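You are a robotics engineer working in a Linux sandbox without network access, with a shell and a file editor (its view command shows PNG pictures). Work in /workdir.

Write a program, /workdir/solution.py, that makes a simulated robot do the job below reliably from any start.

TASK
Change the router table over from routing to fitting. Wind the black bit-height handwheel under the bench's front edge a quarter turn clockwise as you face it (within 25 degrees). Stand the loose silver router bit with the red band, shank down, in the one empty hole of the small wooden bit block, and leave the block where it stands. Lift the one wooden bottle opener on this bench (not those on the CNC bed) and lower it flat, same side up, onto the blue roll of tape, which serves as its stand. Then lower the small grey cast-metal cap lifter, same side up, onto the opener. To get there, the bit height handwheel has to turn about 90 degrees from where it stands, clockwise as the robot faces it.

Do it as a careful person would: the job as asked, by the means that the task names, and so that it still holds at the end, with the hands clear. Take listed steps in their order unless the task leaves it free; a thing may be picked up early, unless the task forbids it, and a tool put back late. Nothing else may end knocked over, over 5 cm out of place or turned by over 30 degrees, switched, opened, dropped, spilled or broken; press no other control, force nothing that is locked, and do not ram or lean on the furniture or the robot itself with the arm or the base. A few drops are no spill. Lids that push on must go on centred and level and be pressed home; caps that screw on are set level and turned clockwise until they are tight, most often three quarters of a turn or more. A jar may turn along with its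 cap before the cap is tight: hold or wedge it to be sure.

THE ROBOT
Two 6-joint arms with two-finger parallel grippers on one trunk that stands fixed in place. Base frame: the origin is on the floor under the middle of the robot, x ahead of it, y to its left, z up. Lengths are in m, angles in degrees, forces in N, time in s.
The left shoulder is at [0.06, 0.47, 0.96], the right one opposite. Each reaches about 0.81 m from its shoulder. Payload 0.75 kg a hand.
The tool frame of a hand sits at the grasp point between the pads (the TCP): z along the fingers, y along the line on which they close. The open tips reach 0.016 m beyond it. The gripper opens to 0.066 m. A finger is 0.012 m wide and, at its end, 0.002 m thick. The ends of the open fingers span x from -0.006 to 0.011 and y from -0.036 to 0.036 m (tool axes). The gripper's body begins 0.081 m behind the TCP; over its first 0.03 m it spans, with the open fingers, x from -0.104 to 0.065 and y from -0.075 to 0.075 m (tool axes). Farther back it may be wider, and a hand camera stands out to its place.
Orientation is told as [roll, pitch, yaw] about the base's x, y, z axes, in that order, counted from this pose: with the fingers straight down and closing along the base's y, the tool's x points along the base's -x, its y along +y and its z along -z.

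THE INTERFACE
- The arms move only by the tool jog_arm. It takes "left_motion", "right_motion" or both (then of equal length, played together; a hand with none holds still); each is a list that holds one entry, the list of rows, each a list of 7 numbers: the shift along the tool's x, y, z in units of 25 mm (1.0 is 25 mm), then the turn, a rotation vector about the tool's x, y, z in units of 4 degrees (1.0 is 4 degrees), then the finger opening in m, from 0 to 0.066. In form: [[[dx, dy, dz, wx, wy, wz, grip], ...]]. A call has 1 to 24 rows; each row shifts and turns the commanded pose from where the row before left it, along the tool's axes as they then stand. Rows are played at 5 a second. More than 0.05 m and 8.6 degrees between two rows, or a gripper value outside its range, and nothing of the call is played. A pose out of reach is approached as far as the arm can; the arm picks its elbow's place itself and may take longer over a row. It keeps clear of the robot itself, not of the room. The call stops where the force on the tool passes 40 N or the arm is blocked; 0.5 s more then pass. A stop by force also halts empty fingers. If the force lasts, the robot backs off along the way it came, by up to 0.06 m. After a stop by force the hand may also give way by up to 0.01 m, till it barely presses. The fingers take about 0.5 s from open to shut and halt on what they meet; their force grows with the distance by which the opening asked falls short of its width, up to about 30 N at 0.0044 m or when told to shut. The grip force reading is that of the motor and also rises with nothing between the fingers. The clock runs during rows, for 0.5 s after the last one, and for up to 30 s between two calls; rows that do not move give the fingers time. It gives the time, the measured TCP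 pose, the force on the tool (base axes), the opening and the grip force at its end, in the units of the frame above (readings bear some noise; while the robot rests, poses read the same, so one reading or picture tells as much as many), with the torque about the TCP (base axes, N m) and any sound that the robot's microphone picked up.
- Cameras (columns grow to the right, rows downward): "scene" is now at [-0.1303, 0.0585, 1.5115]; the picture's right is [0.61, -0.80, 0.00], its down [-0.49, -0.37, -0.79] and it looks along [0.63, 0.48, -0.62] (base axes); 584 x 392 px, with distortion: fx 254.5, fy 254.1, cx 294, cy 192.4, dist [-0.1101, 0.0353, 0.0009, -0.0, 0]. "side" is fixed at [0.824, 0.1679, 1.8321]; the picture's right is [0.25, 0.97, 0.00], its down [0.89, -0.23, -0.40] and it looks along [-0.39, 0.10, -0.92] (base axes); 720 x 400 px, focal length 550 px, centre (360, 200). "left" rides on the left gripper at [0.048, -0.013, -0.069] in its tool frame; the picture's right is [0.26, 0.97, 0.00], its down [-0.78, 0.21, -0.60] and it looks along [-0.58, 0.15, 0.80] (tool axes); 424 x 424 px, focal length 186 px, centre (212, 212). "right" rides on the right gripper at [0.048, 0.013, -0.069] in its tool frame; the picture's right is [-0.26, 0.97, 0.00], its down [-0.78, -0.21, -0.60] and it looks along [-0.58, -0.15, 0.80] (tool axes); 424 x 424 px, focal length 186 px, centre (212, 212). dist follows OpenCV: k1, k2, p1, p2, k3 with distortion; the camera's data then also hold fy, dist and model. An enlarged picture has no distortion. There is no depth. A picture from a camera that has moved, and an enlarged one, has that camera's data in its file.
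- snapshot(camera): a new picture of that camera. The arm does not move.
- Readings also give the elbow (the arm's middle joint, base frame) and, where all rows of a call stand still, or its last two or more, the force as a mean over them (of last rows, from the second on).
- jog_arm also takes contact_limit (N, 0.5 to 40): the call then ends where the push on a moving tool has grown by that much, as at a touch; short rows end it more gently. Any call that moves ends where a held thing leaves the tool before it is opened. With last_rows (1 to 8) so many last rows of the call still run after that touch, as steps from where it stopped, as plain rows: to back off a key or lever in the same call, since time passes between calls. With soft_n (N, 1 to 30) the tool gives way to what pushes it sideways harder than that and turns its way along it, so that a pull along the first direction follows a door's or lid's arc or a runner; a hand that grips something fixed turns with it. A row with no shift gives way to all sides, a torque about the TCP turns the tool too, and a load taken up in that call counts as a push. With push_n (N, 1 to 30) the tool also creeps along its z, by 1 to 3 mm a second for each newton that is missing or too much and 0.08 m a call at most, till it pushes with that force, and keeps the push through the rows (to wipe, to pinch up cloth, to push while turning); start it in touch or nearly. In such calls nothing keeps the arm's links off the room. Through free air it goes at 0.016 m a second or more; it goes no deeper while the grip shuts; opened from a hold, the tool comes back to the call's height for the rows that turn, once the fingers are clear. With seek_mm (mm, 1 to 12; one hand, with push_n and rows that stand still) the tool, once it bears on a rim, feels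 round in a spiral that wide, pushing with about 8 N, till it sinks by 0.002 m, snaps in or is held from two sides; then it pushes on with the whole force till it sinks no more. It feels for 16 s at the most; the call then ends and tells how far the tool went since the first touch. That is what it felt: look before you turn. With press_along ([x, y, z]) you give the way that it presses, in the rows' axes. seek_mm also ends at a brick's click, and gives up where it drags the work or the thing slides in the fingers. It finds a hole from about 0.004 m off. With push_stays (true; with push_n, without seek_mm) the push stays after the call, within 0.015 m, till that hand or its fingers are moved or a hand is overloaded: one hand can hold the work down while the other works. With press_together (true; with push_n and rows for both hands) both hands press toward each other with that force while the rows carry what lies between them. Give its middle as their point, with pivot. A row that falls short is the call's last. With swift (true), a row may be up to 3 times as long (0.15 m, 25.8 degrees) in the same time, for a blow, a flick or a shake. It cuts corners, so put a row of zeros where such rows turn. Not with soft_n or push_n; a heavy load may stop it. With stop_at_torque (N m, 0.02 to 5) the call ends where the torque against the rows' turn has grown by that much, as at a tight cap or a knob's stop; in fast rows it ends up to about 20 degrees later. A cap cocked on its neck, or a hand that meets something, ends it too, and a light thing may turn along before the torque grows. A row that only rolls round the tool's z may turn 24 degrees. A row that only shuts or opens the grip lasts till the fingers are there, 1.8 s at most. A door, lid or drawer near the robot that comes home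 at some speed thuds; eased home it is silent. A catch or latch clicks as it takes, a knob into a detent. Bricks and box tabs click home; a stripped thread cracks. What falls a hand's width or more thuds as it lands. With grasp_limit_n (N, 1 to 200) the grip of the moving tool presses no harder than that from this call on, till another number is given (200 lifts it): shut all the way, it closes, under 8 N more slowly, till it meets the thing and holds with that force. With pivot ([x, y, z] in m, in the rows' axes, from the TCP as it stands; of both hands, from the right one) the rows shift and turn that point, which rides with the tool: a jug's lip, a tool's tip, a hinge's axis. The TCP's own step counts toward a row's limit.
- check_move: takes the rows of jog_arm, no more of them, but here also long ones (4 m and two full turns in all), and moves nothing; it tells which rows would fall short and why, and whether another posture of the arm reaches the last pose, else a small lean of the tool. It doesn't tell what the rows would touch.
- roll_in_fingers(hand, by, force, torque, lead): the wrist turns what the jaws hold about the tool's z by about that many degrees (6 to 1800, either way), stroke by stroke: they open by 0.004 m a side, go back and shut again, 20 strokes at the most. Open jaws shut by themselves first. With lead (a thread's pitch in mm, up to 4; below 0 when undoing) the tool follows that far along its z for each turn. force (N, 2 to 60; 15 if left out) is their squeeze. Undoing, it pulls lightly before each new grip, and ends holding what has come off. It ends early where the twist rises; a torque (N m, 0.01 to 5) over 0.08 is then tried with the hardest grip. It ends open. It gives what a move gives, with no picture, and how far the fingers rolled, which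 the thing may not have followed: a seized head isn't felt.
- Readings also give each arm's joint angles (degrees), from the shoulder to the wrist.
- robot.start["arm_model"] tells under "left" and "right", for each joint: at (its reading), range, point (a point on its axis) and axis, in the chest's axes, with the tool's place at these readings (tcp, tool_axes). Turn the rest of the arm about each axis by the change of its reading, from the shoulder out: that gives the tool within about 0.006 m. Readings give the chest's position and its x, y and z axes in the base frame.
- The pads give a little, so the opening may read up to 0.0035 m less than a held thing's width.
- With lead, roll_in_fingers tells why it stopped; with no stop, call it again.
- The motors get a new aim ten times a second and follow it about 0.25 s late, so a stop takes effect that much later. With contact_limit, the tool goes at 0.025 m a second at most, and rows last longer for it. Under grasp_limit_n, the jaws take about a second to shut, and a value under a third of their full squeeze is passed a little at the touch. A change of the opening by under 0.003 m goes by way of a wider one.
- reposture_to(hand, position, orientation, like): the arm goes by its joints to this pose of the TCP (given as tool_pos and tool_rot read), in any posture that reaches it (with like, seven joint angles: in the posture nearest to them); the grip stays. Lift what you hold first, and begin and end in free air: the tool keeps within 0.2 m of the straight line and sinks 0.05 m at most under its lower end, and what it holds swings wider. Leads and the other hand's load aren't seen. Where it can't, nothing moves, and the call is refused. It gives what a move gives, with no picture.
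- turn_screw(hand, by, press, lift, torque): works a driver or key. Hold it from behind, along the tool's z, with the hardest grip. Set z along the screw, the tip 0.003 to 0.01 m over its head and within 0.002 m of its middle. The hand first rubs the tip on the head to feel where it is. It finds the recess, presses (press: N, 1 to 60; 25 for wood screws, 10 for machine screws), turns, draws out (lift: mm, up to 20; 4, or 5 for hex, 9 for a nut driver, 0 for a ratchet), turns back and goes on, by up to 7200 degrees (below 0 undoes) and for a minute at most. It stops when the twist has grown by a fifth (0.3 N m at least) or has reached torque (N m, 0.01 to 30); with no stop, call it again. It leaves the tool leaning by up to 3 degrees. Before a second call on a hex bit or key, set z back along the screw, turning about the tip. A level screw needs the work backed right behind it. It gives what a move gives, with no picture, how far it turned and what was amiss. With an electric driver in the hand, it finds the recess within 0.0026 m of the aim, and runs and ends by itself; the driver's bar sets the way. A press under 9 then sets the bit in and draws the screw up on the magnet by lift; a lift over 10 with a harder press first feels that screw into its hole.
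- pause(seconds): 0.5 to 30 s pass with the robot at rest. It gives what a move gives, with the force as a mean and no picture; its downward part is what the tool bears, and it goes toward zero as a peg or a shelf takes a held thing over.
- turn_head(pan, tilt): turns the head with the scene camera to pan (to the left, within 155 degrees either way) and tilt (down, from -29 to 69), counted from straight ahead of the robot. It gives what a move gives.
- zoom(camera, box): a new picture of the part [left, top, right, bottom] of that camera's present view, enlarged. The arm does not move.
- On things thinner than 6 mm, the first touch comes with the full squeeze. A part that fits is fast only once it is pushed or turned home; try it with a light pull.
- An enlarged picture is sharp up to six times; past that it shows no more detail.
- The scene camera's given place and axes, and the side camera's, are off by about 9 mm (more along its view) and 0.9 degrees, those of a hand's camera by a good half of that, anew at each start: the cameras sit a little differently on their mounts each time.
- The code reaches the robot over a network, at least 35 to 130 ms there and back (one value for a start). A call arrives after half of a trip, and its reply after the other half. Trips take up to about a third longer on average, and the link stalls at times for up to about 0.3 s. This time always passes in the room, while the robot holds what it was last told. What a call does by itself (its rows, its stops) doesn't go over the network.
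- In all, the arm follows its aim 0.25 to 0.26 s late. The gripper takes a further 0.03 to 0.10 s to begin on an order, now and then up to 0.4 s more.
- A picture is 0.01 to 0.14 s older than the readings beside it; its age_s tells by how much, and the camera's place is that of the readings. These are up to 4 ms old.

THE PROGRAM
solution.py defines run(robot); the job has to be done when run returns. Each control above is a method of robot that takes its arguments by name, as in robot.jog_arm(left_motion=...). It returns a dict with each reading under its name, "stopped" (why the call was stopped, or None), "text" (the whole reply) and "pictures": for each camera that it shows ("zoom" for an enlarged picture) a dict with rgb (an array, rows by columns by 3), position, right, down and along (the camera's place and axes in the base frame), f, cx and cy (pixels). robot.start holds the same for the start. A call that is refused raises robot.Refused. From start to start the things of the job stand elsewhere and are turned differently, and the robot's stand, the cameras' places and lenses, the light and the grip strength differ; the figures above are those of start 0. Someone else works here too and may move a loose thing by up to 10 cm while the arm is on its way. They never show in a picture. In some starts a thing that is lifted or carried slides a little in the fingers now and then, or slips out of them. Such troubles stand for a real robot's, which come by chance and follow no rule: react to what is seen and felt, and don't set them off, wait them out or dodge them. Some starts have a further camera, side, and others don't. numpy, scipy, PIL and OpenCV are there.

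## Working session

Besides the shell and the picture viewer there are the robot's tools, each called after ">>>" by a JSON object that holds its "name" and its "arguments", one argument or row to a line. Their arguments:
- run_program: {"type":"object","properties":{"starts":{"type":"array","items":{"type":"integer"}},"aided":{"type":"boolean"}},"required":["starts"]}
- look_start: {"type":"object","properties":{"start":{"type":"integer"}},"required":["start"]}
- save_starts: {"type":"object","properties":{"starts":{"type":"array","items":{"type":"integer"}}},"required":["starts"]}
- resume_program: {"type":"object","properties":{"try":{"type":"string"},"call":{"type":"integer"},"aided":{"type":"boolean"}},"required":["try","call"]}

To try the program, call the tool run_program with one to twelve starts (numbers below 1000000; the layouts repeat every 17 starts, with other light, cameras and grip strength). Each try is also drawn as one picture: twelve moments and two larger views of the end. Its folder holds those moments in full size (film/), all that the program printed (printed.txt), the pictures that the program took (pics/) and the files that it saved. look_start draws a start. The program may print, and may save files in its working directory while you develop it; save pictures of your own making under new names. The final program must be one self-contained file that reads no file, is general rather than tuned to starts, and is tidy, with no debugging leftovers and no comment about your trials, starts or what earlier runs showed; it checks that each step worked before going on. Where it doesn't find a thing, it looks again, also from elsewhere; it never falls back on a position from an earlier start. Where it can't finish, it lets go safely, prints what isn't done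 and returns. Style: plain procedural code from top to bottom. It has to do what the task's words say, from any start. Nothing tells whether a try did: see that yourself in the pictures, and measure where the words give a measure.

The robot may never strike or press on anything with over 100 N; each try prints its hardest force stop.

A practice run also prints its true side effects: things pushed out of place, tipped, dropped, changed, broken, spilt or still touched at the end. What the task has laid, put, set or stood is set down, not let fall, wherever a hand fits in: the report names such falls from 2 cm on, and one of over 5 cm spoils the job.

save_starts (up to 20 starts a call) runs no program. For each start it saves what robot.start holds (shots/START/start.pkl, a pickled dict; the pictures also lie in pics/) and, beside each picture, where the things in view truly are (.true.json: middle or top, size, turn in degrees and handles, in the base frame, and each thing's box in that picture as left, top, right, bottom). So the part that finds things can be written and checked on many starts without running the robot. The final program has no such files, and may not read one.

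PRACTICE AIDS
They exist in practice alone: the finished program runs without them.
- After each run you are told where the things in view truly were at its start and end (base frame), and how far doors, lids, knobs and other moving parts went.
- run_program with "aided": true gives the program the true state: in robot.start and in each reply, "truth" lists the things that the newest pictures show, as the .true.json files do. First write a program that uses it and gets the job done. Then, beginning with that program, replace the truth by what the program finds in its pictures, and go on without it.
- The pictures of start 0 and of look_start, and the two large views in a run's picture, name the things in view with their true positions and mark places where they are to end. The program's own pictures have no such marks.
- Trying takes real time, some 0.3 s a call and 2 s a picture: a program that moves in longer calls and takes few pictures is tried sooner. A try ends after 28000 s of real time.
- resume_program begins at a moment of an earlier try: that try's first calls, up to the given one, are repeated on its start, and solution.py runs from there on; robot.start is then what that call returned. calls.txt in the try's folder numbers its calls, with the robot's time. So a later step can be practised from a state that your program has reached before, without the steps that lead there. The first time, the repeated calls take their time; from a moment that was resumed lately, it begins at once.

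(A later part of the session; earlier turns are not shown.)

```bash
cd /workdir; grep "TIP\|match block\|PLAN\|band" runs/022_start6/log.txt | sed -n '/PLAN bit True/,/PLAN bit True/p' | cut -c1-150 | head -30; echo; sed -n '/PLAN opener/,/gripped/p' runs/022_start10/log.txt | grep "look\|match opener\|move\|PLAN\|things" | cut -c1-210; echo; grep -B9 -A12 "left the tool" runs/022_start13/log.txt | grep -v "cand\|TEXT" | cut -c1-170; echo;  grep -B8 "left the tool" runs/021_start11/log.txt | grep -v "cand\|TEXT" | cut -c1-170
```

```text
  79  126.5 PLAN bit True 0.9885 right (0, 30, 0) [-0.2543 -0.0516  0.0469] 80 [1.   0.99 1.  ]
  96  160.5   match block 0.95 1.0 [-0.0154  0.0001  0.    ] [0.     0.     0.0127]
  99  165.9   match block 0.96 1.0 [0.3137 0.9231 0.1223] [ 0.022  -0.2917 -0.0823]
  99  165.9   band 0.5086 -0.0075
  99  165.9 TIP 0.008 [-0.7194  1.4402  9.2135] [1.5734 0.1074] aim [0. 0.] depth -0.0075
 102  168.5   match block 0.88 1.0 [-0.1317 -0.2875 -1.1188] [ 0.0567 -0.801   0.0866]
 102  168.5   band 0.6535 -0.004
 102  168.5 TIP 0.004 [1.6818 1.1089 4.5594] [-0.4584  0.9277] aim [0. 0.] depth -0.004
 105  171.4   match block 0.81 1.0 [1.3052 1.4847 0.3168] [ 0.2728 -1.2515 -0.0275]
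 105  171.4   band 0.6786 -0.0005
 105  171.4 TIP -0.004 [0.417  0.681  1.1833] [0.8778 0.9579] aim [0. 0.] depth -0.0005
 108  173.8   match block 0.82 1.0 [ 0.5355  0.3365 -0.2251] [ 0.1814 -1.0231  0.0561]
 108  173.8   band 0.712 -0.0075
 108  173.8 TIP 0.004 [-0.3758  1.4141  8.1891] [0.134  0.6943] aim [-0.2085 -0.3405] depth -0.0075
 111  176.3   match block 0.53 1.0 [ 1.2481  2.592  -0.9094] [-0.1841 -1.51   -0.2492]
 124  203.1   match block 0.96 1.0 [-0.0012  0.0397  0.    ] [ 0.      0.     -0.0096]
 127  203.1   band 0.0 -0.01
 130  203.1   match block 0.96 1.0 [ 0.0015 -0.0001  0.    ] [0.    0.    0.019]
 132  203.1 PLAN bit True 0.9885 right (0, 30, 0) [-0.2547 -0.0515  0.0469] 85 [1.   0.99 1.  ]

 105  164.4 PLAN opener True 0.5632 left (0, -24, 0) [-0.1925  0.3428  0.025 ] 43 [0.81 0.79 1.  ]
 111  175.6   look left 96 0.8356 [-6.6788 13.9367  0.0896] [-0.8409  0.9586  3.0041]
 113  180.1   look left 246 0.9004 [ 0.2982  0.9404 -0.0794] [-0.0549 -0.1212 -0.0473]
 116  191.1   move left [-0.3501  0.2297  0.0644] miss [1.8331 0.1402 1.7157] [0. 0. 0.]
 117  191.1   look left 88 0.3488 [0. 0. 0.] [-0. -0.  0.]
 118  191.1   match opener 0.51 1.0 [0.2888 3.5855 0.    ] [ 0.      0.     -0.2004]
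 120  191.1   match opener 0.72 1.0 [-0.098   0.2193  0.    ] [ 0.     0.    -0.059]
 126  200.5 things {'tape': (-0.1763, 0.3577, 0.0, 0), 'opener': (-0.3552, 0.3379, 0.0, 93), 'block': (-0.2539, -0.0191, 0.0, -89), 'lifter': (-0.2104, 0.1599, 0.0, -174)} missing []
 126  200.5 PLAN opener True 0.5905 left (0, -22, 0) [-0.1925  0.3428  0.025 ] 43 [0.75 0.79 1.  ]
 129  211.5   move left [-0.3504  0.2311  0.0644] miss [2.6638 0.2104 1.8403] [0. 0. 0.]
 130  211.5   look left 87 0.3256 [0. 0. 0.] [ 0. -0. -0.]
 131  211.5   match opener 0.56 1.0 [0.8153 3.3276 0.    ] [0.     0.     0.0444]
 132  214.3   move left [-0.3499  0.2438  0.0424] miss [-0.3623 -0.6089  0.7108] [0. 0. 0.]
 133  216.6   move left [-0.3499  0.2438  0.0194] miss [ 0.0532 -0.6282  1.5249] [0. 0. 0.]
 134  218.4   move left [-0.3499  0.2438  0.0194] miss [ 0.4613 -1.0384  0.1363] [ 0.0062  0.1867 -0.1563]

 156  222.9   match lifter 0.96 1.0 [-0.0168 -0.0842  0.    ] [0.     0.     0.0452]
 156  222.9 things {'tape': (-0.184, 0.2647, 0.0, -1), 'opener': (-0.3134, 0.502, 0.0, -142), 'block': (-0.2553, -0.02, 0.0, -90), 'lifter': (-0.2085, 0.124, 0.0, -171)} 
 156  222.9 PLAN opener True 0.3739 left (0, -28, 0) [-0.206   0.2653  0.025 ] -2 [1.   0.79 1.  ]
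 159  235.2   move left [-0.2269  0.5706  0.0644] miss [ 1.132   0.1575 -0.4871] [0. 0. 0.]
 160  235.2   look left 163 0.8269 [ 2.4246 -1.1176  0.5803] [ 0.0198 -0.186   0.1866]
 161  235.2   match opener 0.72 1.0 [-0.0555 -1.8543  0.    ] [ 0.      0.     -0.0459]
 162  237.8   move left [-0.2361  0.5614  0.0424] miss [1.4038 0.3872 1.9125] [0. 0. 0.]
 163  240.3   move left [-0.2361  0.5614  0.0194] miss [0.7633 0.2348 0.702 ] [0. 0. 0.]
 164  241.7 gripped opener 0.0498 27.1
 165  244.0 STOP [  12.9102   37.674    72.4905   22.8528   86.4555 -132.9282] 0.0103 stopped in row 9 (left hand): the held thing left the tool; the commanded pose is no
 166  244.0   look left 41 0.6216 [ 0.2572 -0.1785 -0.0838] [-0.0414 -0.0945 -0.0015]
 167  244.0   match opener 0.33 0.62 [-0.3364 -0.0909 -2.6049] [-1.0278  1.2436 -0.611 ]
 167  244.0 lifted opener 0.0 0.6805
 169  248.3   move left [-0.2345  0.5613  0.0754] miss [ 3.1752 -0.8165  9.2154] [0. 0. 0.]
 170  250.3   move left [-0.2345  0.5613  0.0754] miss [ 1.9776 -1.0813  5.7617] [0.0052 0.4731 0.2153]
 171  250.3   match tape 0.99 1.0 [ 0.0001 -0.0019  0.    ] [0.     0.     0.3783]
 172  250.3   match opener 0.89 1.0 [4.7452 3.1028 0.    ] [ 0.      0.     -1.3242]
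 173  250.3   match block 0.89 1.0 [-0.0009 -0.0125  0.    ] [0.     0.     0.0237]
 174  250.3   match lifter 0.98 1.0 [0.0394 0.0899 0.    ] [ 0.      0.     -0.0673]
 174  250.3 things {'tape': (-0.184, 0.2647, 0.0, -1), 'opener': (-0.3087, 0.5032, 0.0, -143), 'block': (-0.2553, -0.02, 0.0, -90), 'lifter': (-0.2085, 0.1241, 0.0, -171)
 174  250.3 PLAN opener True 0.3709 left (0, -28, 0) [-0.2058  0.262   0.025 ] 7 [0.95 0.79 1.  ]
 177  257.9   move left [-0.2206  0.5698  0.0644] miss [ 0.2574 -0.0637  1.2678] [0. 0. 0.]

 138  203.4   move left [-0.3625  0.2406  0.0644] miss [ 1.0027 -1.373   0.9415] [-0.0929  0.2883 -0.1536]
 139  203.4   look left 88 0.3529 [0. 0. 0.] [ 0.  0. -0.]
 140  203.4   match opener 0.56 1.0 [0.0939 1.4137 0.    ] [0.     0.     0.0119]
 141  205.8   move left [-0.3624  0.242   0.0424] miss [ 1.211  -1.5784  2.217 ] [-0.0929  0.2883 -0.1536]
 142  207.5   move left [-0.3624  0.242   0.0424] miss [1.2599 0.0189 0.974 ] [-0.1081  0.2518  0.1963]
 143  209.7   move left [-0.3624  0.242   0.0194] miss [ 0.4577 -0.6159  2.4134] [-0.1081  0.2518  0.1963]
 144  211.4   move left [-0.3624  0.242   0.0194] miss [-0.3087 -0.1236 -1.4341] [-0.1177  0.4038  0.1891]
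 145  213.4 gripped opener 0.05 28.6
 146  215.8 STOP [  8.9531  39.196   70.8619 -25.8524  78.459  108.7199] 0.0098 stopped in row 9 (left hand): the held thing left the tool; the commanded pose is now the 
```

```bash
cd /workdir; ls; wc -l src/*; cat build.sh
```

```text
__pycache__
build.sh
dev
mont.py
pics
runs
shots
solution.py
src
start0
truthlib.py
v
  103 src/a_geom.py
  191 src/b_motion.py
  188 src/c_vision.py
  150 src/d_world.py
   50 src/e_things.py
  284 src/f_find.py
  177 src/g_plan.py
  424 src/h_steps.py
 1567 total
#!/bin/bash
# build.sh [experiment.py]  -> debug build;  build.sh final -> clean build
cd /workdir
if [ "$1" = final ]; then cat src/*.py | grep -v '#D$' > solution.py
else cat src/*.py dev/debug.py $1 > solution.py; fi
python3 -m py_compile solution.py && wc -l solution.py
```

```bash
cd /workdir; cat src/a_geom.py src/b_motion.py
```

```text
import functools
import itertools

import cv2
import numpy as np
from scipy.ndimage import gaussian_filter1d, maximum_filter1d
from scipy.spatial.transform import Rotation

inv = np.linalg.inv
norm = np.linalg.norm
X, Y, Z = np.eye(3)


# ---------------------------------------------------------------- geometry

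def rigid(place=(0, 0, 0), rotation=(0, 0, 0)):
    """A 4x4 pose from a place and a rotation vector in radians."""
    pose = np.eye(4)
    pose[:3, :3] = cv2.Rodrigues(np.array(rotation, float))[0]
    pose[:3, 3] = place
    return pose


def turn(axis, degrees):
    """A turn about a unit axis; an array of angles gives an array of turns."""
    x, y, z = axis
    cross = np.array([[0, -z, y, 0], [z, 0, -x, 0], [-y, x, 0, 0], [0, 0, 0, 0]])
    angle = np.radians(np.asarray(degrees, float))[..., None, None]
    return np.eye(4) + np.sin(angle) * cross + (1 - np.cos(angle)) * (cross @ cross)


def nudged(pose, change):
    """The pose shifted by change[:3] and turned about its own origin by change[3:6]."""
    result = rigid(rotation=change[3:6]) @ pose
    result[:3, 3] = pose[:3, 3] + change[:3]
    return result


def rotation_of(pose):
    return Rotation.from_matrix(pose[:3, :3]).as_rotvec()


def carried(pose, points):
    return np.asarray(points) @ pose[:3, :3].T + pose[:3, 3]


def raised(pose, height):
    return rigid(Z * height) @ pose


def wrapped(degrees):
    return (degrees + 180) % 360 - 180


def bearing(vector):
    return np.degrees(np.arctan2(vector[1], vector[0]))


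def distance(start, end):
    """How far two poses are apart; a turn counts as the arc of a 0.25 m lever."""
    return max(norm(end[:3, 3] - start[:3, 3]), 0.25 * norm(rotation_of(end @ inv(start))))


def line(start, end, step):
    change = np.r_[end[:3, 3] - start[:3, 3], rotation_of(end @ inv(start))]
    count = int(distance(start, end) / step) + 1
    return [nudged(start, change * (i + 1) / count) for i in range(count)]


# ---------------------------------------------------------------- the arms

SIDE = {"left": -1, "right": 1}
SHOULDER = {"left": np.array([0.06, 0.47, 0.96]), "right": np.array([0.06, -0.47, 0.96])}
UPPER_ARM, FOREARM, HAND_LENGTH = np.array([0.0595, 0, 0.3]), 0.3, 0.1997
FINGERS_DOWN = turn(Y, 180)
OPEN = 0.066
CAMERA_MOUNT = {"left": rigid((0.0477, -0.0125, -0.069), (-0.5442, -0.4186, 1.264)),
                "right": rigid((0.0477, 0.0125, -0.069), (-0.4484, -0.583, 1.7588))}
# How far an arm's errors may be off at first, and how much they may change from one look to the next.
FIRST_DOUBT = np.array([0.7, 0.7, 0.7, 2.5, 2.5, 2.5, 0.008, 0.008, 0.005, 0.003, 0.003, 0.01])
FRESH_DOUBT = np.array([0.03, 0.03, 0.03, 0.15, 0.15, 0.15, 0.0006, 0.0006, 0.0006, 0, 0, 0])


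def forward(hand, joints):
    side = SIDE[hand]
    elbow = rigid(SHOULDER[hand]) @ turn(Z, side * joints[0]) @ turn(Y, joints[1]) @ rigid(UPPER_ARM)
    wrist = elbow @ turn(Y, joints[2]) @ rigid(Z * FOREARM) @ turn(Z, side * joints[3])
    return wrist @ turn(Y, joints[4]) @ turn(Z, side * joints[5]) @ rigid(Z * HAND_LENGTH)


def inverse(hand, poses):
    """Joint angles for tool poses in the base frame; out of reach, the elbow comes out straight."""
    wrist = poses[..., :3, 3] - HAND_LENGTH * poses[..., :3, 2] - SHOULDER[hand]
    upper, crook = norm(UPPER_ARM), np.arctan2(UPPER_ARM[0], UPPER_ARM[2])
    bend = np.arccos(np.clip(((wrist ** 2).sum(-1) - upper ** 2 - FOREARM ** 2) / (2 * upper * FOREARM), -1, 1))
    lean = (np.arctan2(norm(wrist[..., :2], axis=-1), wrist[..., 2])
            - np.arctan2(FOREARM * np.sin(bend), upper + FOREARM * np.cos(bend)))
    waist = np.arctan2(wrist[..., 1], wrist[..., 0])
    rest = turn(Y, -np.degrees(lean + bend)) @ turn(Z, -np.degrees(waist)) @ poses
    return np.degrees(np.stack([SIDE[hand] * waist, lean - crook, bend + crook,
                                SIDE[hand] * np.arctan2(rest[..., 1, 2], rest[..., 0, 2]),
                                np.arccos(np.clip(rest[..., 2, 2], -1, 1)),
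                                SIDE[hand] * np.arctan2(rest[..., 2, 1], -rest[..., 2, 0])], -1))


def new_arm(robot, hand):
    """All that is known of an arm. Its errors are six joint offsets and a shift and turn of its foot."""
    arm = dict(robot=robot, hand=hand, base=rigid(-BENCH_HEIGHT * Z), in_step=False, trim=np.zeros(6), grip=OPEN,
               holds=None, mount=CAMERA_MOUNT[hand], errors=np.zeros(12), doubt=np.diag(FIRST_DOUBT ** 2),
               white=np.full(3, 0.6), calibrated=False)
    take_reading(arm, robot.start)
    arm["command"] = arm["joints"]
    return arm


def true_pose(arm, joints, errors):
    """The tool's pose in the bench frame when its joints read these angles."""
    return nudged(arm["base"], errors[6:]) @ forward(arm["hand"], joints + errors[:6])


def tool_pose(arm):
    return true_pose(arm, arm["joints"], arm["errors"])


def joints_for(arm, poses):
    return inverse(arm["hand"], inv(nudged(arm["base"], arm["errors"][6:])) @ poses) - arm["errors"][:6]


def shoulder_of(arm):
    return carried(arm["base"], SHOULDER[arm["hand"]])


def take_reading(arm, reading):
    hand = arm["hand"]
    angles = Rotation.from_euler("xyz", reading[hand + "_tool_rot"], degrees=True)
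    arm["joints"] = inverse(hand, rigid(reading[hand + "_tool_pos"], angles.as_rotvec()) @ FINGERS_DOWN)
    arm["width"] = reading[hand + "_grip_width"]


# ---------------------------------------------------------------- moving

ROW_TIME = 0.2
JOINT_LOW = np.array([-173, -100, 14, -173, -103, -173])
JOINT_HIGH = np.array([173, 69, 175, 173, 124, 173])
CREEP_TIME = np.array([8, 35, 6, 0.5, 0.5, 0.5])
EXTRA_SAG = {"bit": 0.02, "opener": 0.2, "lifter": 0.08}
PARKED = np.array([-55.0, -20, 100, 0, 100, 0])
TRAVEL_HEIGHT = 0.13
# With the elbow straighter than this, the joints' friction can read as a blow and stop a move.
STRETCHED, EASY_REACH = 39, 0.583


def with_lead(arm, joints, speed):
    """The command that makes the soft joints pass these angles at this speed, against sag and friction."""
    lever = carried(turn(Y, joints[1]), UPPER_ARM)[0]
    sag = np.array([0, 0.6 + 2.6 * lever, 0.28, 0, 0.1, 0]) * (1 + EXTRA_SAG.get(arm["holds"], 0))
    rising = np.array([0.1, 0.55 + 1.2 * lever, 0.28, 0.1, 0.1, 0.1])
    falling = np.array([0.1, 0.75 + 3.6 * lever, 0.36, 0.1, 0.1, 0.1])
    return joints - sag + arm["trim"] + np.clip(speed * CREEP_TIME, -falling, rising)


def play(arm, commands, **options):
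    """Sends joint commands as rows; tells whether all of them were played."""
    hand = arm["hand"]
    poses = [forward(hand, arm["command"])]
    for command in commands:
        poses += line(poses[-1], forward(hand, command), 0.037)
    for first in range(0, len(poses) - 1, 24):
        part = np.array(poses[first:first + 25])
        rows = [np.r_[step[:3, 3] / 0.025, np.degrees(rotation_of(step)) / 4, arm["grip"]].round(7).tolist()
                for step in inv(part[:-1]) @ part[1:]]
        reading = arm["robot"].jog_arm(**{hand + "_motion": [rows]}, **options)
        take_reading(arm, reading)
        arm["reading"] = reading  #D
        if reading["stopped"] or "short" in reading["text"] or distance(part[-1], forward(hand, arm["joints"])) > 0.06:
            log("STOP", arm["joints"], distance(part[-1], forward(hand, arm["joints"])), reading["text"].splitlines()[-1])  #D
            arm.update(command=arm["joints"], in_step=False)
            return False
    arm["command"] = commands[-1]
    return True


def joint_path(arm, poses):
    """The joint angles along the poses, without jumps and within the joints' ranges."""
    path = np.unwrap(np.vstack([arm["joints"], joints_for(arm, poses)]), period=360, axis=0)
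    return np.clip(path[1:], JOINT_LOW, JOINT_HIGH)


def paced(hand, path, step):
    """The joint path cut into rows of at most step metres, gentle at its ends and where the elbow is stretched."""
    poses = [forward(hand, joints) for joints in path]
    lengths = np.array([distance(a, b) for a, b in zip(poses, poses[1:])])
    strain = 14 * abs(np.diff(path[:, 2])) / np.maximum(path[1:, 2] - 11, 10)
    clock = np.r_[0, np.cumsum(np.maximum(lengths / step, strain) + 1e-6)]
    count = int(clock[-1]) + 1
    rates = np.convolve(np.ones(count), np.ones(1 + int(lengths.sum() / count / 0.009)))
    ticks = np.r_[0, np.cumsum(rates)] * clock[-1] / rates.sum()
    return np.column_stack([np.interp(ticks, clock, angles) for angles in path.T])


def follow(arm, poses, step):
    """Leads the tool along the poses and leaves the joints at rest without strain."""
    path = paced(arm["hand"], np.vstack([arm["joints"], joint_path(arm, poses)]), step)
    speeds = np.diff(path, axis=0) / ROW_TIME * (len(path) - 1) / (len(path) + 3)
    commands = [with_lead(arm, joints, speed) for joints, speed in zip(path, [speeds[0], *speeds])]
    played = play(arm, commands + commands[-1:] * 3 + [with_lead(arm, path[-1], 0)])
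    record("follow", arm["hand"], path[0], path[-1], speeds[-1], commands[-1], arm["joints"], arm["width"], arm["holds"], arm["trim"].copy(), len(path))  #D
    return played


def adjust_trim(arm, pose):
    """Adds to later commands half of what the joints fell short of this pose."""
    arm["trim"] = np.clip(arm["trim"] + 0.5 * (joints_for(arm, pose) - arm["joints"]), -1, 1)


def move(arm, pose, step=0.02, within=0.003, attempts=4):
    """Goes straight to the pose and corrects what the joints fall short, unless held up; tells whether it got there."""
    trim, miss = arm["trim"], np.inf
    for _ in range(attempts):
        if miss < np.inf:
            adjust_trim(arm, pose)
        if not follow(arm, line(tool_pose(arm), pose, 0.005), step):
            if arm["joints"][2] > STRETCHED:
                break
            step, miss = step / 2, np.inf
            continue
        before, miss = miss, norm(tool_pose(arm)[:3, 3] - pose[:3, 3])
        log("  move", arm["hand"], pose[:3, 3], "miss", (tool_pose(arm)[:3, 3] - pose[:3, 3]) * 1e3, arm["trim"][:3])  #D
        if miss < within:
            return distance(tool_pose(arm), pose) < within + 0.02
        if miss > max(0.004, 0.8 * before):
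            break
    arm["trim"] = trim
    return False


def set_grip(arm, opening, **options):
    arm["grip"] = float(opening)
    play(arm, [arm["command"]] * 3, **options)


def shoulder_to_wrist(arm, pose):
    return carried(pose, -HAND_LENGTH * Z) - shoulder_of(arm)


def at_height(arm, pose, height, reach):
    """The pose brought to the height, and drawn toward the shoulder until the wrist is within the reach."""
    pose = raised(pose, height - pose[2, 3])
    wrist = shoulder_to_wrist(arm, pose)
    excess = max(0, 1 - np.sqrt(reach ** 2 - wrist[2] ** 2) / norm(wrist[:2]))
    return rigid(-excess * wrist * [1, 1, 0]) @ pose


def overhead(arm, pose, height=TRAVEL_HEIGHT):
    return at_height(arm, pose, max(height, pose[2, 3]), EASY_REACH)


def swing(arm, joints):
    """Rises clear of the bench and goes to the posture joint by joint, without dipping on the way."""
    for step in (0.032, 0.02, 0.012):
        rise = line(tool_pose(arm), overhead(arm, tool_pose(arm)), 0.01)
        poses = [true_pose(arm, between, arm["errors"]) for between in np.linspace(joint_path(arm, rise)[-1], joints)]
        heights = np.linspace(poses[0][2, 3], poses[-1][2, 3])
        if follow(arm, rise + [overhead(arm, pose, height) for pose, height in zip(poses, heights)], step):
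            return True
    return False


def travel(arm, pose):
    return swing(arm, joints_for(arm, overhead(arm, pose)))


def get_in_step(arm):
    """Rows count from the robot's own last command; a move to an absolute pose makes that known again."""
    pose = forward(arm["hand"], arm["command"])
    angles = Rotation.from_matrix((pose @ FINGERS_DOWN)[:3, :3]).as_euler("xyz", degrees=True)
    try:
        take_reading(arm, arm["robot"].reposture_to(hand=arm["hand"], position=pose[:3, 3].tolist(),
                                                    orientation=angles.tolist(),
                                                    like=np.insert(arm["command"], 2, 0).tolist()))
        arm.update(in_step=True, trim=np.zeros(6))
    except arm["robot"].Refused as refusal:
        print("The arm carries on from its readings:", refusal)


def park(arm):
    """Swings the arm out of the view; tells whether it moved. A stretched arm first folds joint by joint."""
    if arm["joints"][2] < STRETCHED and tool_pose(arm)[2, 3] > TRAVEL_HEIGHT:
        for change in ([0, -15, 0, 0, 15, 0], [0, 0, 22, 0, -22, 0]):
            follow(arm, [true_pose(arm, arm["joints"] + change, arm["errors"])], 0.03)
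    moved = abs(arm["joints"] - PARKED).max() > 6 and swing(arm, PARKED)
    if moved and not arm["in_step"]:
        get_in_step(arm)
    return moved
```

```bash
cd /workdir; cat src/c_vision.py src/d_world.py
```

```text
# ---------------------------------------------------------------- pictures

def as_view(picture):
    """A picture without distortion, in linear light, with its camera's stated pose."""
    rgb, centre = picture["rgb"], np.array([picture["cx"], picture["cy"]]) - 0.5
    if picture.get("dist") is not None:
        lens = np.array([[picture["f"], 0, centre[0]], [0, picture["fy"], centre[1]], [0, 0, 1]])
        ideal = np.array([[picture["f"], 0, centre[0]], [0, picture["f"], centre[1]], [0, 0, 1]])
        rgb = cv2.undistort(rgb, lens, np.array(picture["dist"]), None, ideal)
    pose = rigid(picture["position"], rotation_of(np.column_stack([picture[key] for key in ("right", "down", "along")])))
    return dict(light=(rgb.astype(np.float32) / 255) ** 2.2, f=picture["f"], centre=centre, pose=pose,
                shown=np.pad(np.ones(np.subtract(rgb.shape[:2], 6), np.float32), 3), screens=[])


def project(view, points, pose=None):
    pose = view["pose"] if pose is None else pose
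    seen = (np.asarray(points) - pose[:3, 3]) @ pose[:3, :3]
    return view["centre"] + view["f"] * seen[..., :2] / np.maximum(seen[..., 2:], 1e-3)


def sample(image, pixels):
    grid = np.clip(pixels, -1e4, 1e4).reshape(len(pixels), -1, 2).astype(np.float32)
    return cv2.remap(image, grid, None, cv2.INTER_LINEAR).reshape(pixels.shape[:-1] + image.shape[2:])


def screened(view, screens):
    """The view with the parts out of use that lie behind any of the screens, each a cloud of points."""
    shown = view["shown"].copy()
    for points in screens:
        outline = cv2.convexHull(np.clip(project(view, points), -30000, 30000).astype(np.int32))
        cv2.fillConvexPoly(shown, outline, 0)
        cv2.polylines(shown, [outline], True, 0, 7)
    return {**view, "shown": shown, "screens": view["screens"] + screens}


def zoom(view, point, span):
    """An enlarged view, about span metres high at the point, from the camera whose whole view is given."""
    size = np.array(view["shown"].shape[::-1])
    share = np.clip(span * view["f"] / carried(inv(view["pose"]), point)[2] / size[1], 1 / 6, 1)
    corner = np.clip(project(view, point) - size * share / 2, 0, size * (1 - share))
    box = np.r_[corner, corner + size * share].astype(int).tolist()
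    picture = view["robot"].zoom(camera=view["camera"], box=box)["pictures"]["zoom"]
    return screened({**view, **as_view(picture), "pose": view["pose"]}, view["screens"])


def snapshot(robot, camera):
    return dict(as_view(robot.snapshot(camera=camera)["pictures"][camera]), robot=robot, camera=camera)


def from_above(view, low, high, height, cell):
    """The view laid onto a level plane, as a map with rows along x and columns along y, and what it covers."""
    xs, ys = np.meshgrid(np.arange(low[0], high[0], cell), np.arange(low[1], high[1], cell), indexing="ij")
    pixels = project(view, np.dstack([xs, ys, np.full_like(xs, height)]))
    return sample(view["light"], pixels), sample(view["shown"], pixels) > 0.99


# ---------------------------------------------------------------- fitting models to edges

# An edge is a row of seven numbers: a point, a point a little farther along it, and its kind.
# Seen along the edge, its left side is the darker or the lighter one, or either; or it is a dark line.
DARKER, LIGHTER, EITHER, DARK_LINE = range(4)


def edges_along(corners, kind, spacing):
    rows = []
    for start, end in zip(np.array(corners[:-1], float), np.array(corners[1:], float)):
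        count = max(1, round(norm(end - start) / spacing))
        points = start + np.outer((np.arange(count) + 0.5) / count, end - start)
        rows.append(np.c_[points, points + 1e-4 * (end - start) / norm(end - start), np.full(count, kind)])
    return np.vstack(rows)


def edges_moved(pose, edges):
    return np.c_[carried(pose, edges[:, :3]), carried(pose, edges[:, 3:6]), edges[:, 6]]


def edge_strengths(view, camera, edges, reach):
    """How strongly each edge shows at offsets of up to reach pixels across it."""
    start = project(view, edges[:, :3], camera)
    along = project(view, edges[:, 3:6], camera) - start
    along /= norm(along, axis=1, keepdims=True) + 1e-12
    across = along[:, ::-1] * [1, -1]
    offsets = np.arange(-reach - 6, reach + 6.25, 0.5)
    pixels = start[:, None] + offsets[:, None] * across[:, None]
    profile = sum(sample(view["light"], pixels + k * along[:, None]) for k in (-1.5, 0, 1.5)) / 3
    slopes = gaussian_filter1d(profile, 1.6, axis=1, order=1) / (profile.mean((1, 2), keepdims=True) + 0.01)
    slope = slopes.mean(2)
    falls, rises = np.maximum(-slope, 0), np.maximum(slope, 0)
    dips = np.sqrt(np.max([np.roll(falls, k, 1) * np.roll(rises, -k, 1) for k in range(2, 10)], 0))
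    strength = np.choose(edges[:, 6:].astype(int), [falls, rises, np.sqrt(slope ** 2 + 4 * slopes.var(2)), dips])
    shown = maximum_filter1d(1 - sample(view["shown"], pixels), 7, axis=1) < 0.01
    return across, offsets[12:-12], np.where(shown, strength, np.nan)[:, 12:-12]


def edge_slopes(model, state, spread, across):
    """How many pixels each edge moves across itself for a step along each column of spread."""
    def places(values):
        return np.vstack([project(view, edges[:, :3], camera) for view, camera, edges in model(values)])
    now = places(state)
    return np.array([((places(state + 1e-3 * step) - now) * across).sum(1) * 1e3 for step in spread.T]).T


def search(model, guess, spread, reach):
    """The state near the guess that puts most edges on edges of the pictures, found by trying many."""
    found = [edge_strengths(*part, reach) for part in model(guess)]
    strength = np.nan_to_num(np.vstack([part[2] for part in found]))
    useful = strength.max(1) > 0.04
    if useful.sum() < 10:
        return guess
    slopes = edge_slopes(model, guess, spread, np.vstack([part[0] for part in found]))[useful]
    strength = np.minimum(strength[useful] / 0.08, 1) ** 2
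    random = np.random.default_rng(0)
    trials = random.normal(size=(4000, spread.shape[1]))
    for blur in (6, 4, 2.5, 1.5, 1):
        blurred = gaussian_filter1d(maximum_filter1d(strength, int(2 * blur) + 1, axis=1), blur, axis=1)
        blurred[:, [0, -1]] = 0
        columns = np.clip(np.rint(2 * (trials @ slopes.T + reach)), 0, 4 * reach).astype(int)
        scores = blurred[np.arange(len(slopes)), columns].sum(1) - 0.5 * (trials ** 2).sum(1)
        best = trials[np.argsort(-scores)[:60]]
        scatter = min(0.5, blur / np.sqrt((slopes ** 2).sum(1).mean()))
        trials = np.vstack([best, random.normal(np.repeat(best, 30, 0), scatter)])
    return guess + spread @ best[0]


def fit(model, guess, spread, start=None, reaches=(6, 4, 3, 2, 2)):
    """Pulls a model onto the nearest edges. model(state) lists (view, camera pose, edges) for each view.

    Gives the state, the share of the edges in sight that were met, and the covariance."""
    state = np.array(guess if start is None else start, float)
    for reach in reaches:
        found = [edge_strengths(*part, reach) for part in model(state)]
        offsets, strength = found[0][1][1:-1], np.vstack([part[2] for part in found])
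        before, here, after = strength[:, :-2], strength[:, 1:-1], strength[:, 2:]
        peaks = (here >= before) & (here > after) & (here > 0.02)
        merit = np.where(peaks, np.sqrt(here) * np.exp(-1.1 * (offsets / reach) ** 2), 0)
        exact = offsets + 0.25 * (before - after) / np.minimum(before - 2 * here + after, -1e-9)
        met = peaks.any(1)
        misses = np.where(met, exact[np.arange(len(met)), merit.argmax(1)], 0)
        slopes = edge_slopes(model, state, spread, np.vstack([part[0] for part in found])) * met[:, None]
        step = np.zeros(spread.shape[1])
        for scale in (reach / 2, reach / 3, reach / 4, reach / 4):
            weights = 2 / (1 + ((misses - slopes @ step) / scale) ** 2)
            stiffness = slopes.T @ (slopes * weights[:, None]) + np.eye(len(step))
            step = np.linalg.solve(stiffness, slopes.T @ (weights * misses) - np.linalg.pinv(spread) @ (state - guess))
        state = state + spread @ step
    in_sight = np.isfinite(strength[:, 2 * reach]).sum()
    quality = (met & (abs(misses - slopes @ step) < 1)).sum() / max(in_sight, 0.25 * len(met))
    return state, quality, spread @ inv(stiffness) @ spread.T


# ---------------------------------------------------------------- the router table

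# The bench frame has its origin where the router's bit comes through the top, x away from the front edge.
BENCH_HEIGHT = 0.83
FRONT_EDGE = -0.415
TOP_FRONT, TOP_SIDE = -0.3365, 0.4112
TRACK_FRONT, TRACK_BACK = -0.154, -0.1243
PLATE_FRONT, PLATE_SIDE = -0.1121, 0.1486
TABLE_EDGES = np.vstack([edges_along([(*start, 0), (*end, 0)], kind, 0.009) for start, end, kind in [
    ((TOP_FRONT, -0.4), (TOP_FRONT, 0.4), DARK_LINE),
    ((-0.33, TOP_SIDE), (-0.16, TOP_SIDE), DARK_LINE), ((-0.12, TOP_SIDE), (0.1, TOP_SIDE), DARK_LINE),
    ((-0.33, -TOP_SIDE), (-0.16, -TOP_SIDE), DARK_LINE), ((-0.12, -TOP_SIDE), (0.1, -TOP_SIDE), DARK_LINE),
    ((TRACK_FRONT, 0.7), (TRACK_FRONT, -0.7), DARKER), ((TRACK_BACK, -0.7), (TRACK_BACK, 0.7), DARKER),
    ((PLATE_FRONT, 0.13), (PLATE_FRONT, -0.13), DARKER),
    ((-0.09, -PLATE_SIDE), (0.09, -PLATE_SIDE), DARKER), ((0.09, PLATE_SIDE), (-0.09, PLATE_SIDE), DARKER),
    ((FRONT_EDGE, -0.7), (FRONT_EDGE, 0.7), DARKER)]])


def spot_table(view):
    """A rough pose of the bench frame, from the pattern of white top, black parts and wood, and its score."""
    cell, low = 0.008, np.array([0.0, -1.5])
    light, covered = from_above(view, low, (1.5, 1.5), BENCH_HEIGHT, cell)
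    logs = np.log(light + 0.01)
    features = np.dstack([logs.mean(2), 2 * (logs[..., 0] - logs[..., 2])])
    features[~covered] = features[covered].mean(0) if covered.any() else 0
    grid = np.dstack([*np.meshgrid(np.arange(-0.4, 0.1, cell), np.arange(-0.55, 0.55, cell), indexing="ij")])
    trials = []
    for yaw in range(-18, 19, 2):
        x, y = np.moveaxis(grid @ turn(Z, yaw)[:2, :2], 2, 0)
        pattern = np.where(((x > TOP_FRONT) & (abs(y) < TOP_SIDE))[..., None], (0, 0), (-0.5, 2))
        pattern[(x > TRACK_FRONT) & (x < TRACK_BACK) | (x > PLATE_FRONT) & (abs(y) < PLATE_SIDE)] = (-2.5, 0)
        scores = cv2.matchTemplate(features, pattern.astype(np.float32), cv2.TM_CCOEFF_NORMED)
        scores *= cv2.matchTemplate(np.float32(covered), np.ones_like(x, np.float32), cv2.TM_CCORR) > 0.6 * x.size
        place = low + cell * np.array(np.unravel_index(scores.argmax(), scores.shape)) - grid[0, 0]
        trials.append((scores.max(), rigid((*place, BENCH_HEIGHT)) @ turn(Z, yaw)))
    return max(trials, key=lambda trial: trial[0])


def white_in(view, otherwise):
    """The colour of the table's white top in this view."""
    top = np.mgrid[TOP_FRONT + 0.01:TRACK_FRONT - 0.01:0.01, 0.01 - TOP_SIDE:TOP_SIDE:0.01, 0:1][..., 0]
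    pixels = project(view, np.moveaxis(top, 0, 2))
    colours = sample(view["light"], pixels)[sample(view["shown"], pixels) > 0.99]
    if len(colours) < 300:
        return otherwise
    return np.median(colours[colours[:, 2] >= np.percentile(colours[:, 2], 30)], axis=0) + 0.001


def turn_head_to(robot, camera_place, point):
    way = point - camera_place
    robot.turn_head(pan=float(bearing(way)), tilt=float(min(bearing([norm(way[:2]), -way[2]]), 68)))


def look_from_head(job, point):
    """Turns the head to a point on the bench and finds the camera's true pose from the table's lines."""
    robot, base = job["robot"], job["base"]
    turn_head_to(robot, robot.start["pictures"]["scene"]["position"], carried(inv(base), point))
    view = snapshot(robot, "scene")
    stated, spread = view["pose"], np.diag([0.012] * 3 + [0.015] * 3)
    views = [view]

    def model(change):
        return [(each, nudged(base @ stated, change), TABLE_EDGES) for each in views]
    change, _, _ = fit(model, np.zeros(6), spread, search(model, np.zeros(6), spread, 15))
    view["pose"] = nudged(base @ stated, change)
    views = [zoom(view, (-0.19, y, 0), 0.55) for y in (-0.2, 0.25)]
    change, quality, _ = fit(model, np.zeros(6), spread, change)
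    view["pose"] = nudged(base @ stated, change)
    log("head", quality, change)  #D
    if quality < 0.55:
        return False
    base = turn(Z, bearing((view["pose"] @ inv(stated))[:2, 0]))
    base[:3, 3] = (view["pose"][:3, 3] - carried(base, stated[:3, 3])) * [1, 1, 0] - BENCH_HEIGHT * Z
    view["white"] = white_in(view, np.full(3, 0.6))
    job.update(scene=view, base=base)
    return True


def find_table(job):
    robot = job["robot"]
    pan, tilt = robot.start["head pan, tilt"]
    for pan, tilt in ((pan, tilt), (0, 45), (35, 45), (-35, 45)):
        robot.turn_head(pan=pan, tilt=tilt)
        score, bench = spot_table(snapshot(robot, "scene"))
        job["base"] = inv(bench)
        if score > 0.3 and look_from_head(job, (-0.27, 0.1, 0)):
            for arm in job["arms"]:
                arm["base"] = job["base"]
            return True
    return False


# ---------------------------------------------------------------- calibrating the hands

FINGERTIP = np.array([0.0025, 0, 0.0169])


def finger_corners(opening, depth):
    """The four corners of the finger on the tool's +y side, this far back from its tip."""
    return np.array([(x, opening / 2 + y, FINGERTIP[2] - depth)
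                     for x in (0.0074 + 0.204 * depth, -0.0025 - 0.358 * depth)
                     for y in (0.1005 * depth, 0.0022 + 0.437 * depth)])


def finger_edges(opening):
    """The outline of both fingers as the hand's camera sees it, in the tool frame."""
    tip, near, middle, far = (finger_corners(opening, depth) for depth in (0, 0.001, 0.03, 0.05))
    one = np.vstack([edges_along(corners, DARKER, 0.0012) for corners in (
        (middle[1], near[1]), (tip[0] - 0.001 * X, tip[2] + 0.001 * X), (near[2], far[2]))])
    return np.vstack([one, np.c_[one[:, :6] * [1, -1, 1, 1, -1, 1], np.full(len(one), LIGHTER)]])


def screens_of(arm):
    """The fingers and what they hold, as clouds of points in the tool frame."""
    corners = np.vstack([finger_corners(arm["width"], depth) for depth in (0, 0.07)])
    load = [carried(arm["load"], body_of(arm["holds"]))] if arm["holds"] in ("opener", "lifter") else []
    return [corners, corners * [1, -1, 1]] + load


def look_from_hand(arm):
    """A view of the hand's camera. The table's lines in it sharpen what is known of the arm's errors."""
    hand = arm["hand"]
    whole = snapshot(arm["robot"], hand)
    arm["joints"] = inverse(hand, whole["pose"] @ inv(CAMERA_MOUNT[hand]))
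    camera = whole["pose"] = tool_pose(arm) @ arm["mount"]
    view = screened(whole, [carried(tool_pose(arm), points) for points in screens_of(arm)])
    edges = TABLE_EDGES[carried(inv(camera), TABLE_EDGES[:, :3])[:, 2] > 0.04]
    edges = edges[sample(view["shown"], project(view, edges[:, :3], camera)) > 0] if len(edges) else edges
    spread = np.linalg.cholesky(arm["doubt"] + np.diag(FRESH_DOUBT ** 2))

    def model(errors):
        return [(view, true_pose(arm, arm["joints"], errors) @ arm["mount"], edges)]
    trusted = False
    if len(edges) > 40:
        errors, quality, doubt = fit(model, arm["errors"], spread, search(model, arm["errors"], spread, 40))
        trusted = quality > 0.45
        before = tool_pose(arm)  #D
        if trusted:
            arm.update(errors=errors, doubt=doubt)
        log("  look", hand, len(edges), quality, (tool_pose(arm) - before)[:3, 3] * 1e3, np.degrees(rotation_of(tool_pose(arm) @ inv(before))))  #D
    if not arm["calibrated"]:
        arm["white"] = white_in(view, arm["white"])
    whole.update(pose=tool_pose(arm) @ arm["mount"], white=arm["white"], trusted=trusted)
    return screened(whole, [carried(tool_pose(arm), points) for points in screens_of(arm)[:2]])


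def find_mount(arm):
    """Finds where the camera sits on the hand from the outline of the fingers against the white top."""
    robot, hand, nominal = arm["robot"], arm["hand"], CAMERA_MOUNT[arm["hand"]]
    shots = []
    for opening, span in ((OPEN, 0.11), (0.02, 0.09)):
        if arm["grip"] != opening:
            set_grip(arm, opening)
        whole = dict(as_view(robot.start["pictures"][hand]), robot=robot, camera=hand, pose=nominal)
        shots.append((zoom(whole, (0, 0, 0), span), finger_edges(arm["width"])))

    def model(change):
        return [(view, nudged(nominal, change), edges) for view, edges in shots]
    spread = np.diag([0.005] * 3 + [0.008] * 3)
    change, quality, _ = fit(model, np.zeros(6), spread, search(model, np.zeros(6), spread, 90), (15, 10, 6, 4, 2, 2))
    log("mount", hand, quality, change)  #D
    if quality > 0.6:
        arm["mount"] = nudged(nominal, change)
    return quality > 0.6


def hover_pose(arm, point, yaw=0):
    """A pose high over the point, with the fingers leaning as the reach asks."""
    way = point - shoulder_of(arm)
    lean = np.clip(200 * (norm(way[:2]) - 0.56), -10, 20)
    return overhead(arm, rigid(point) @ turn(Z, bearing(way)) @ turn(Y, -lean) @ turn(Z, yaw) @ FINGERS_DOWN)


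def calibrate(arm):
    """Learns the camera's mount and the arm's errors over the white top; tells whether that worked."""
    if arm["calibrated"]:
        return True
    mounted, looks = False, 0
    for x, y, yaw in ((-0.23, 0.24, 0), (-0.28, 0.12, 45), (-0.2, 0.18, -30), (-0.25, 0.3, 20), (-0.3, 0.05, 0)):
        travel(arm, hover_pose(arm, np.array([x, np.clip(shoulder_of(arm)[1], -y, y), 0]), yaw * SIDE[arm["hand"]]))
        mounted = mounted or find_mount(arm)
        looks += mounted and look_from_hand(arm)["trusted"]
        if looks == 2:
            arm["calibrated"] = True
            break
    return arm["calibrated"]
```

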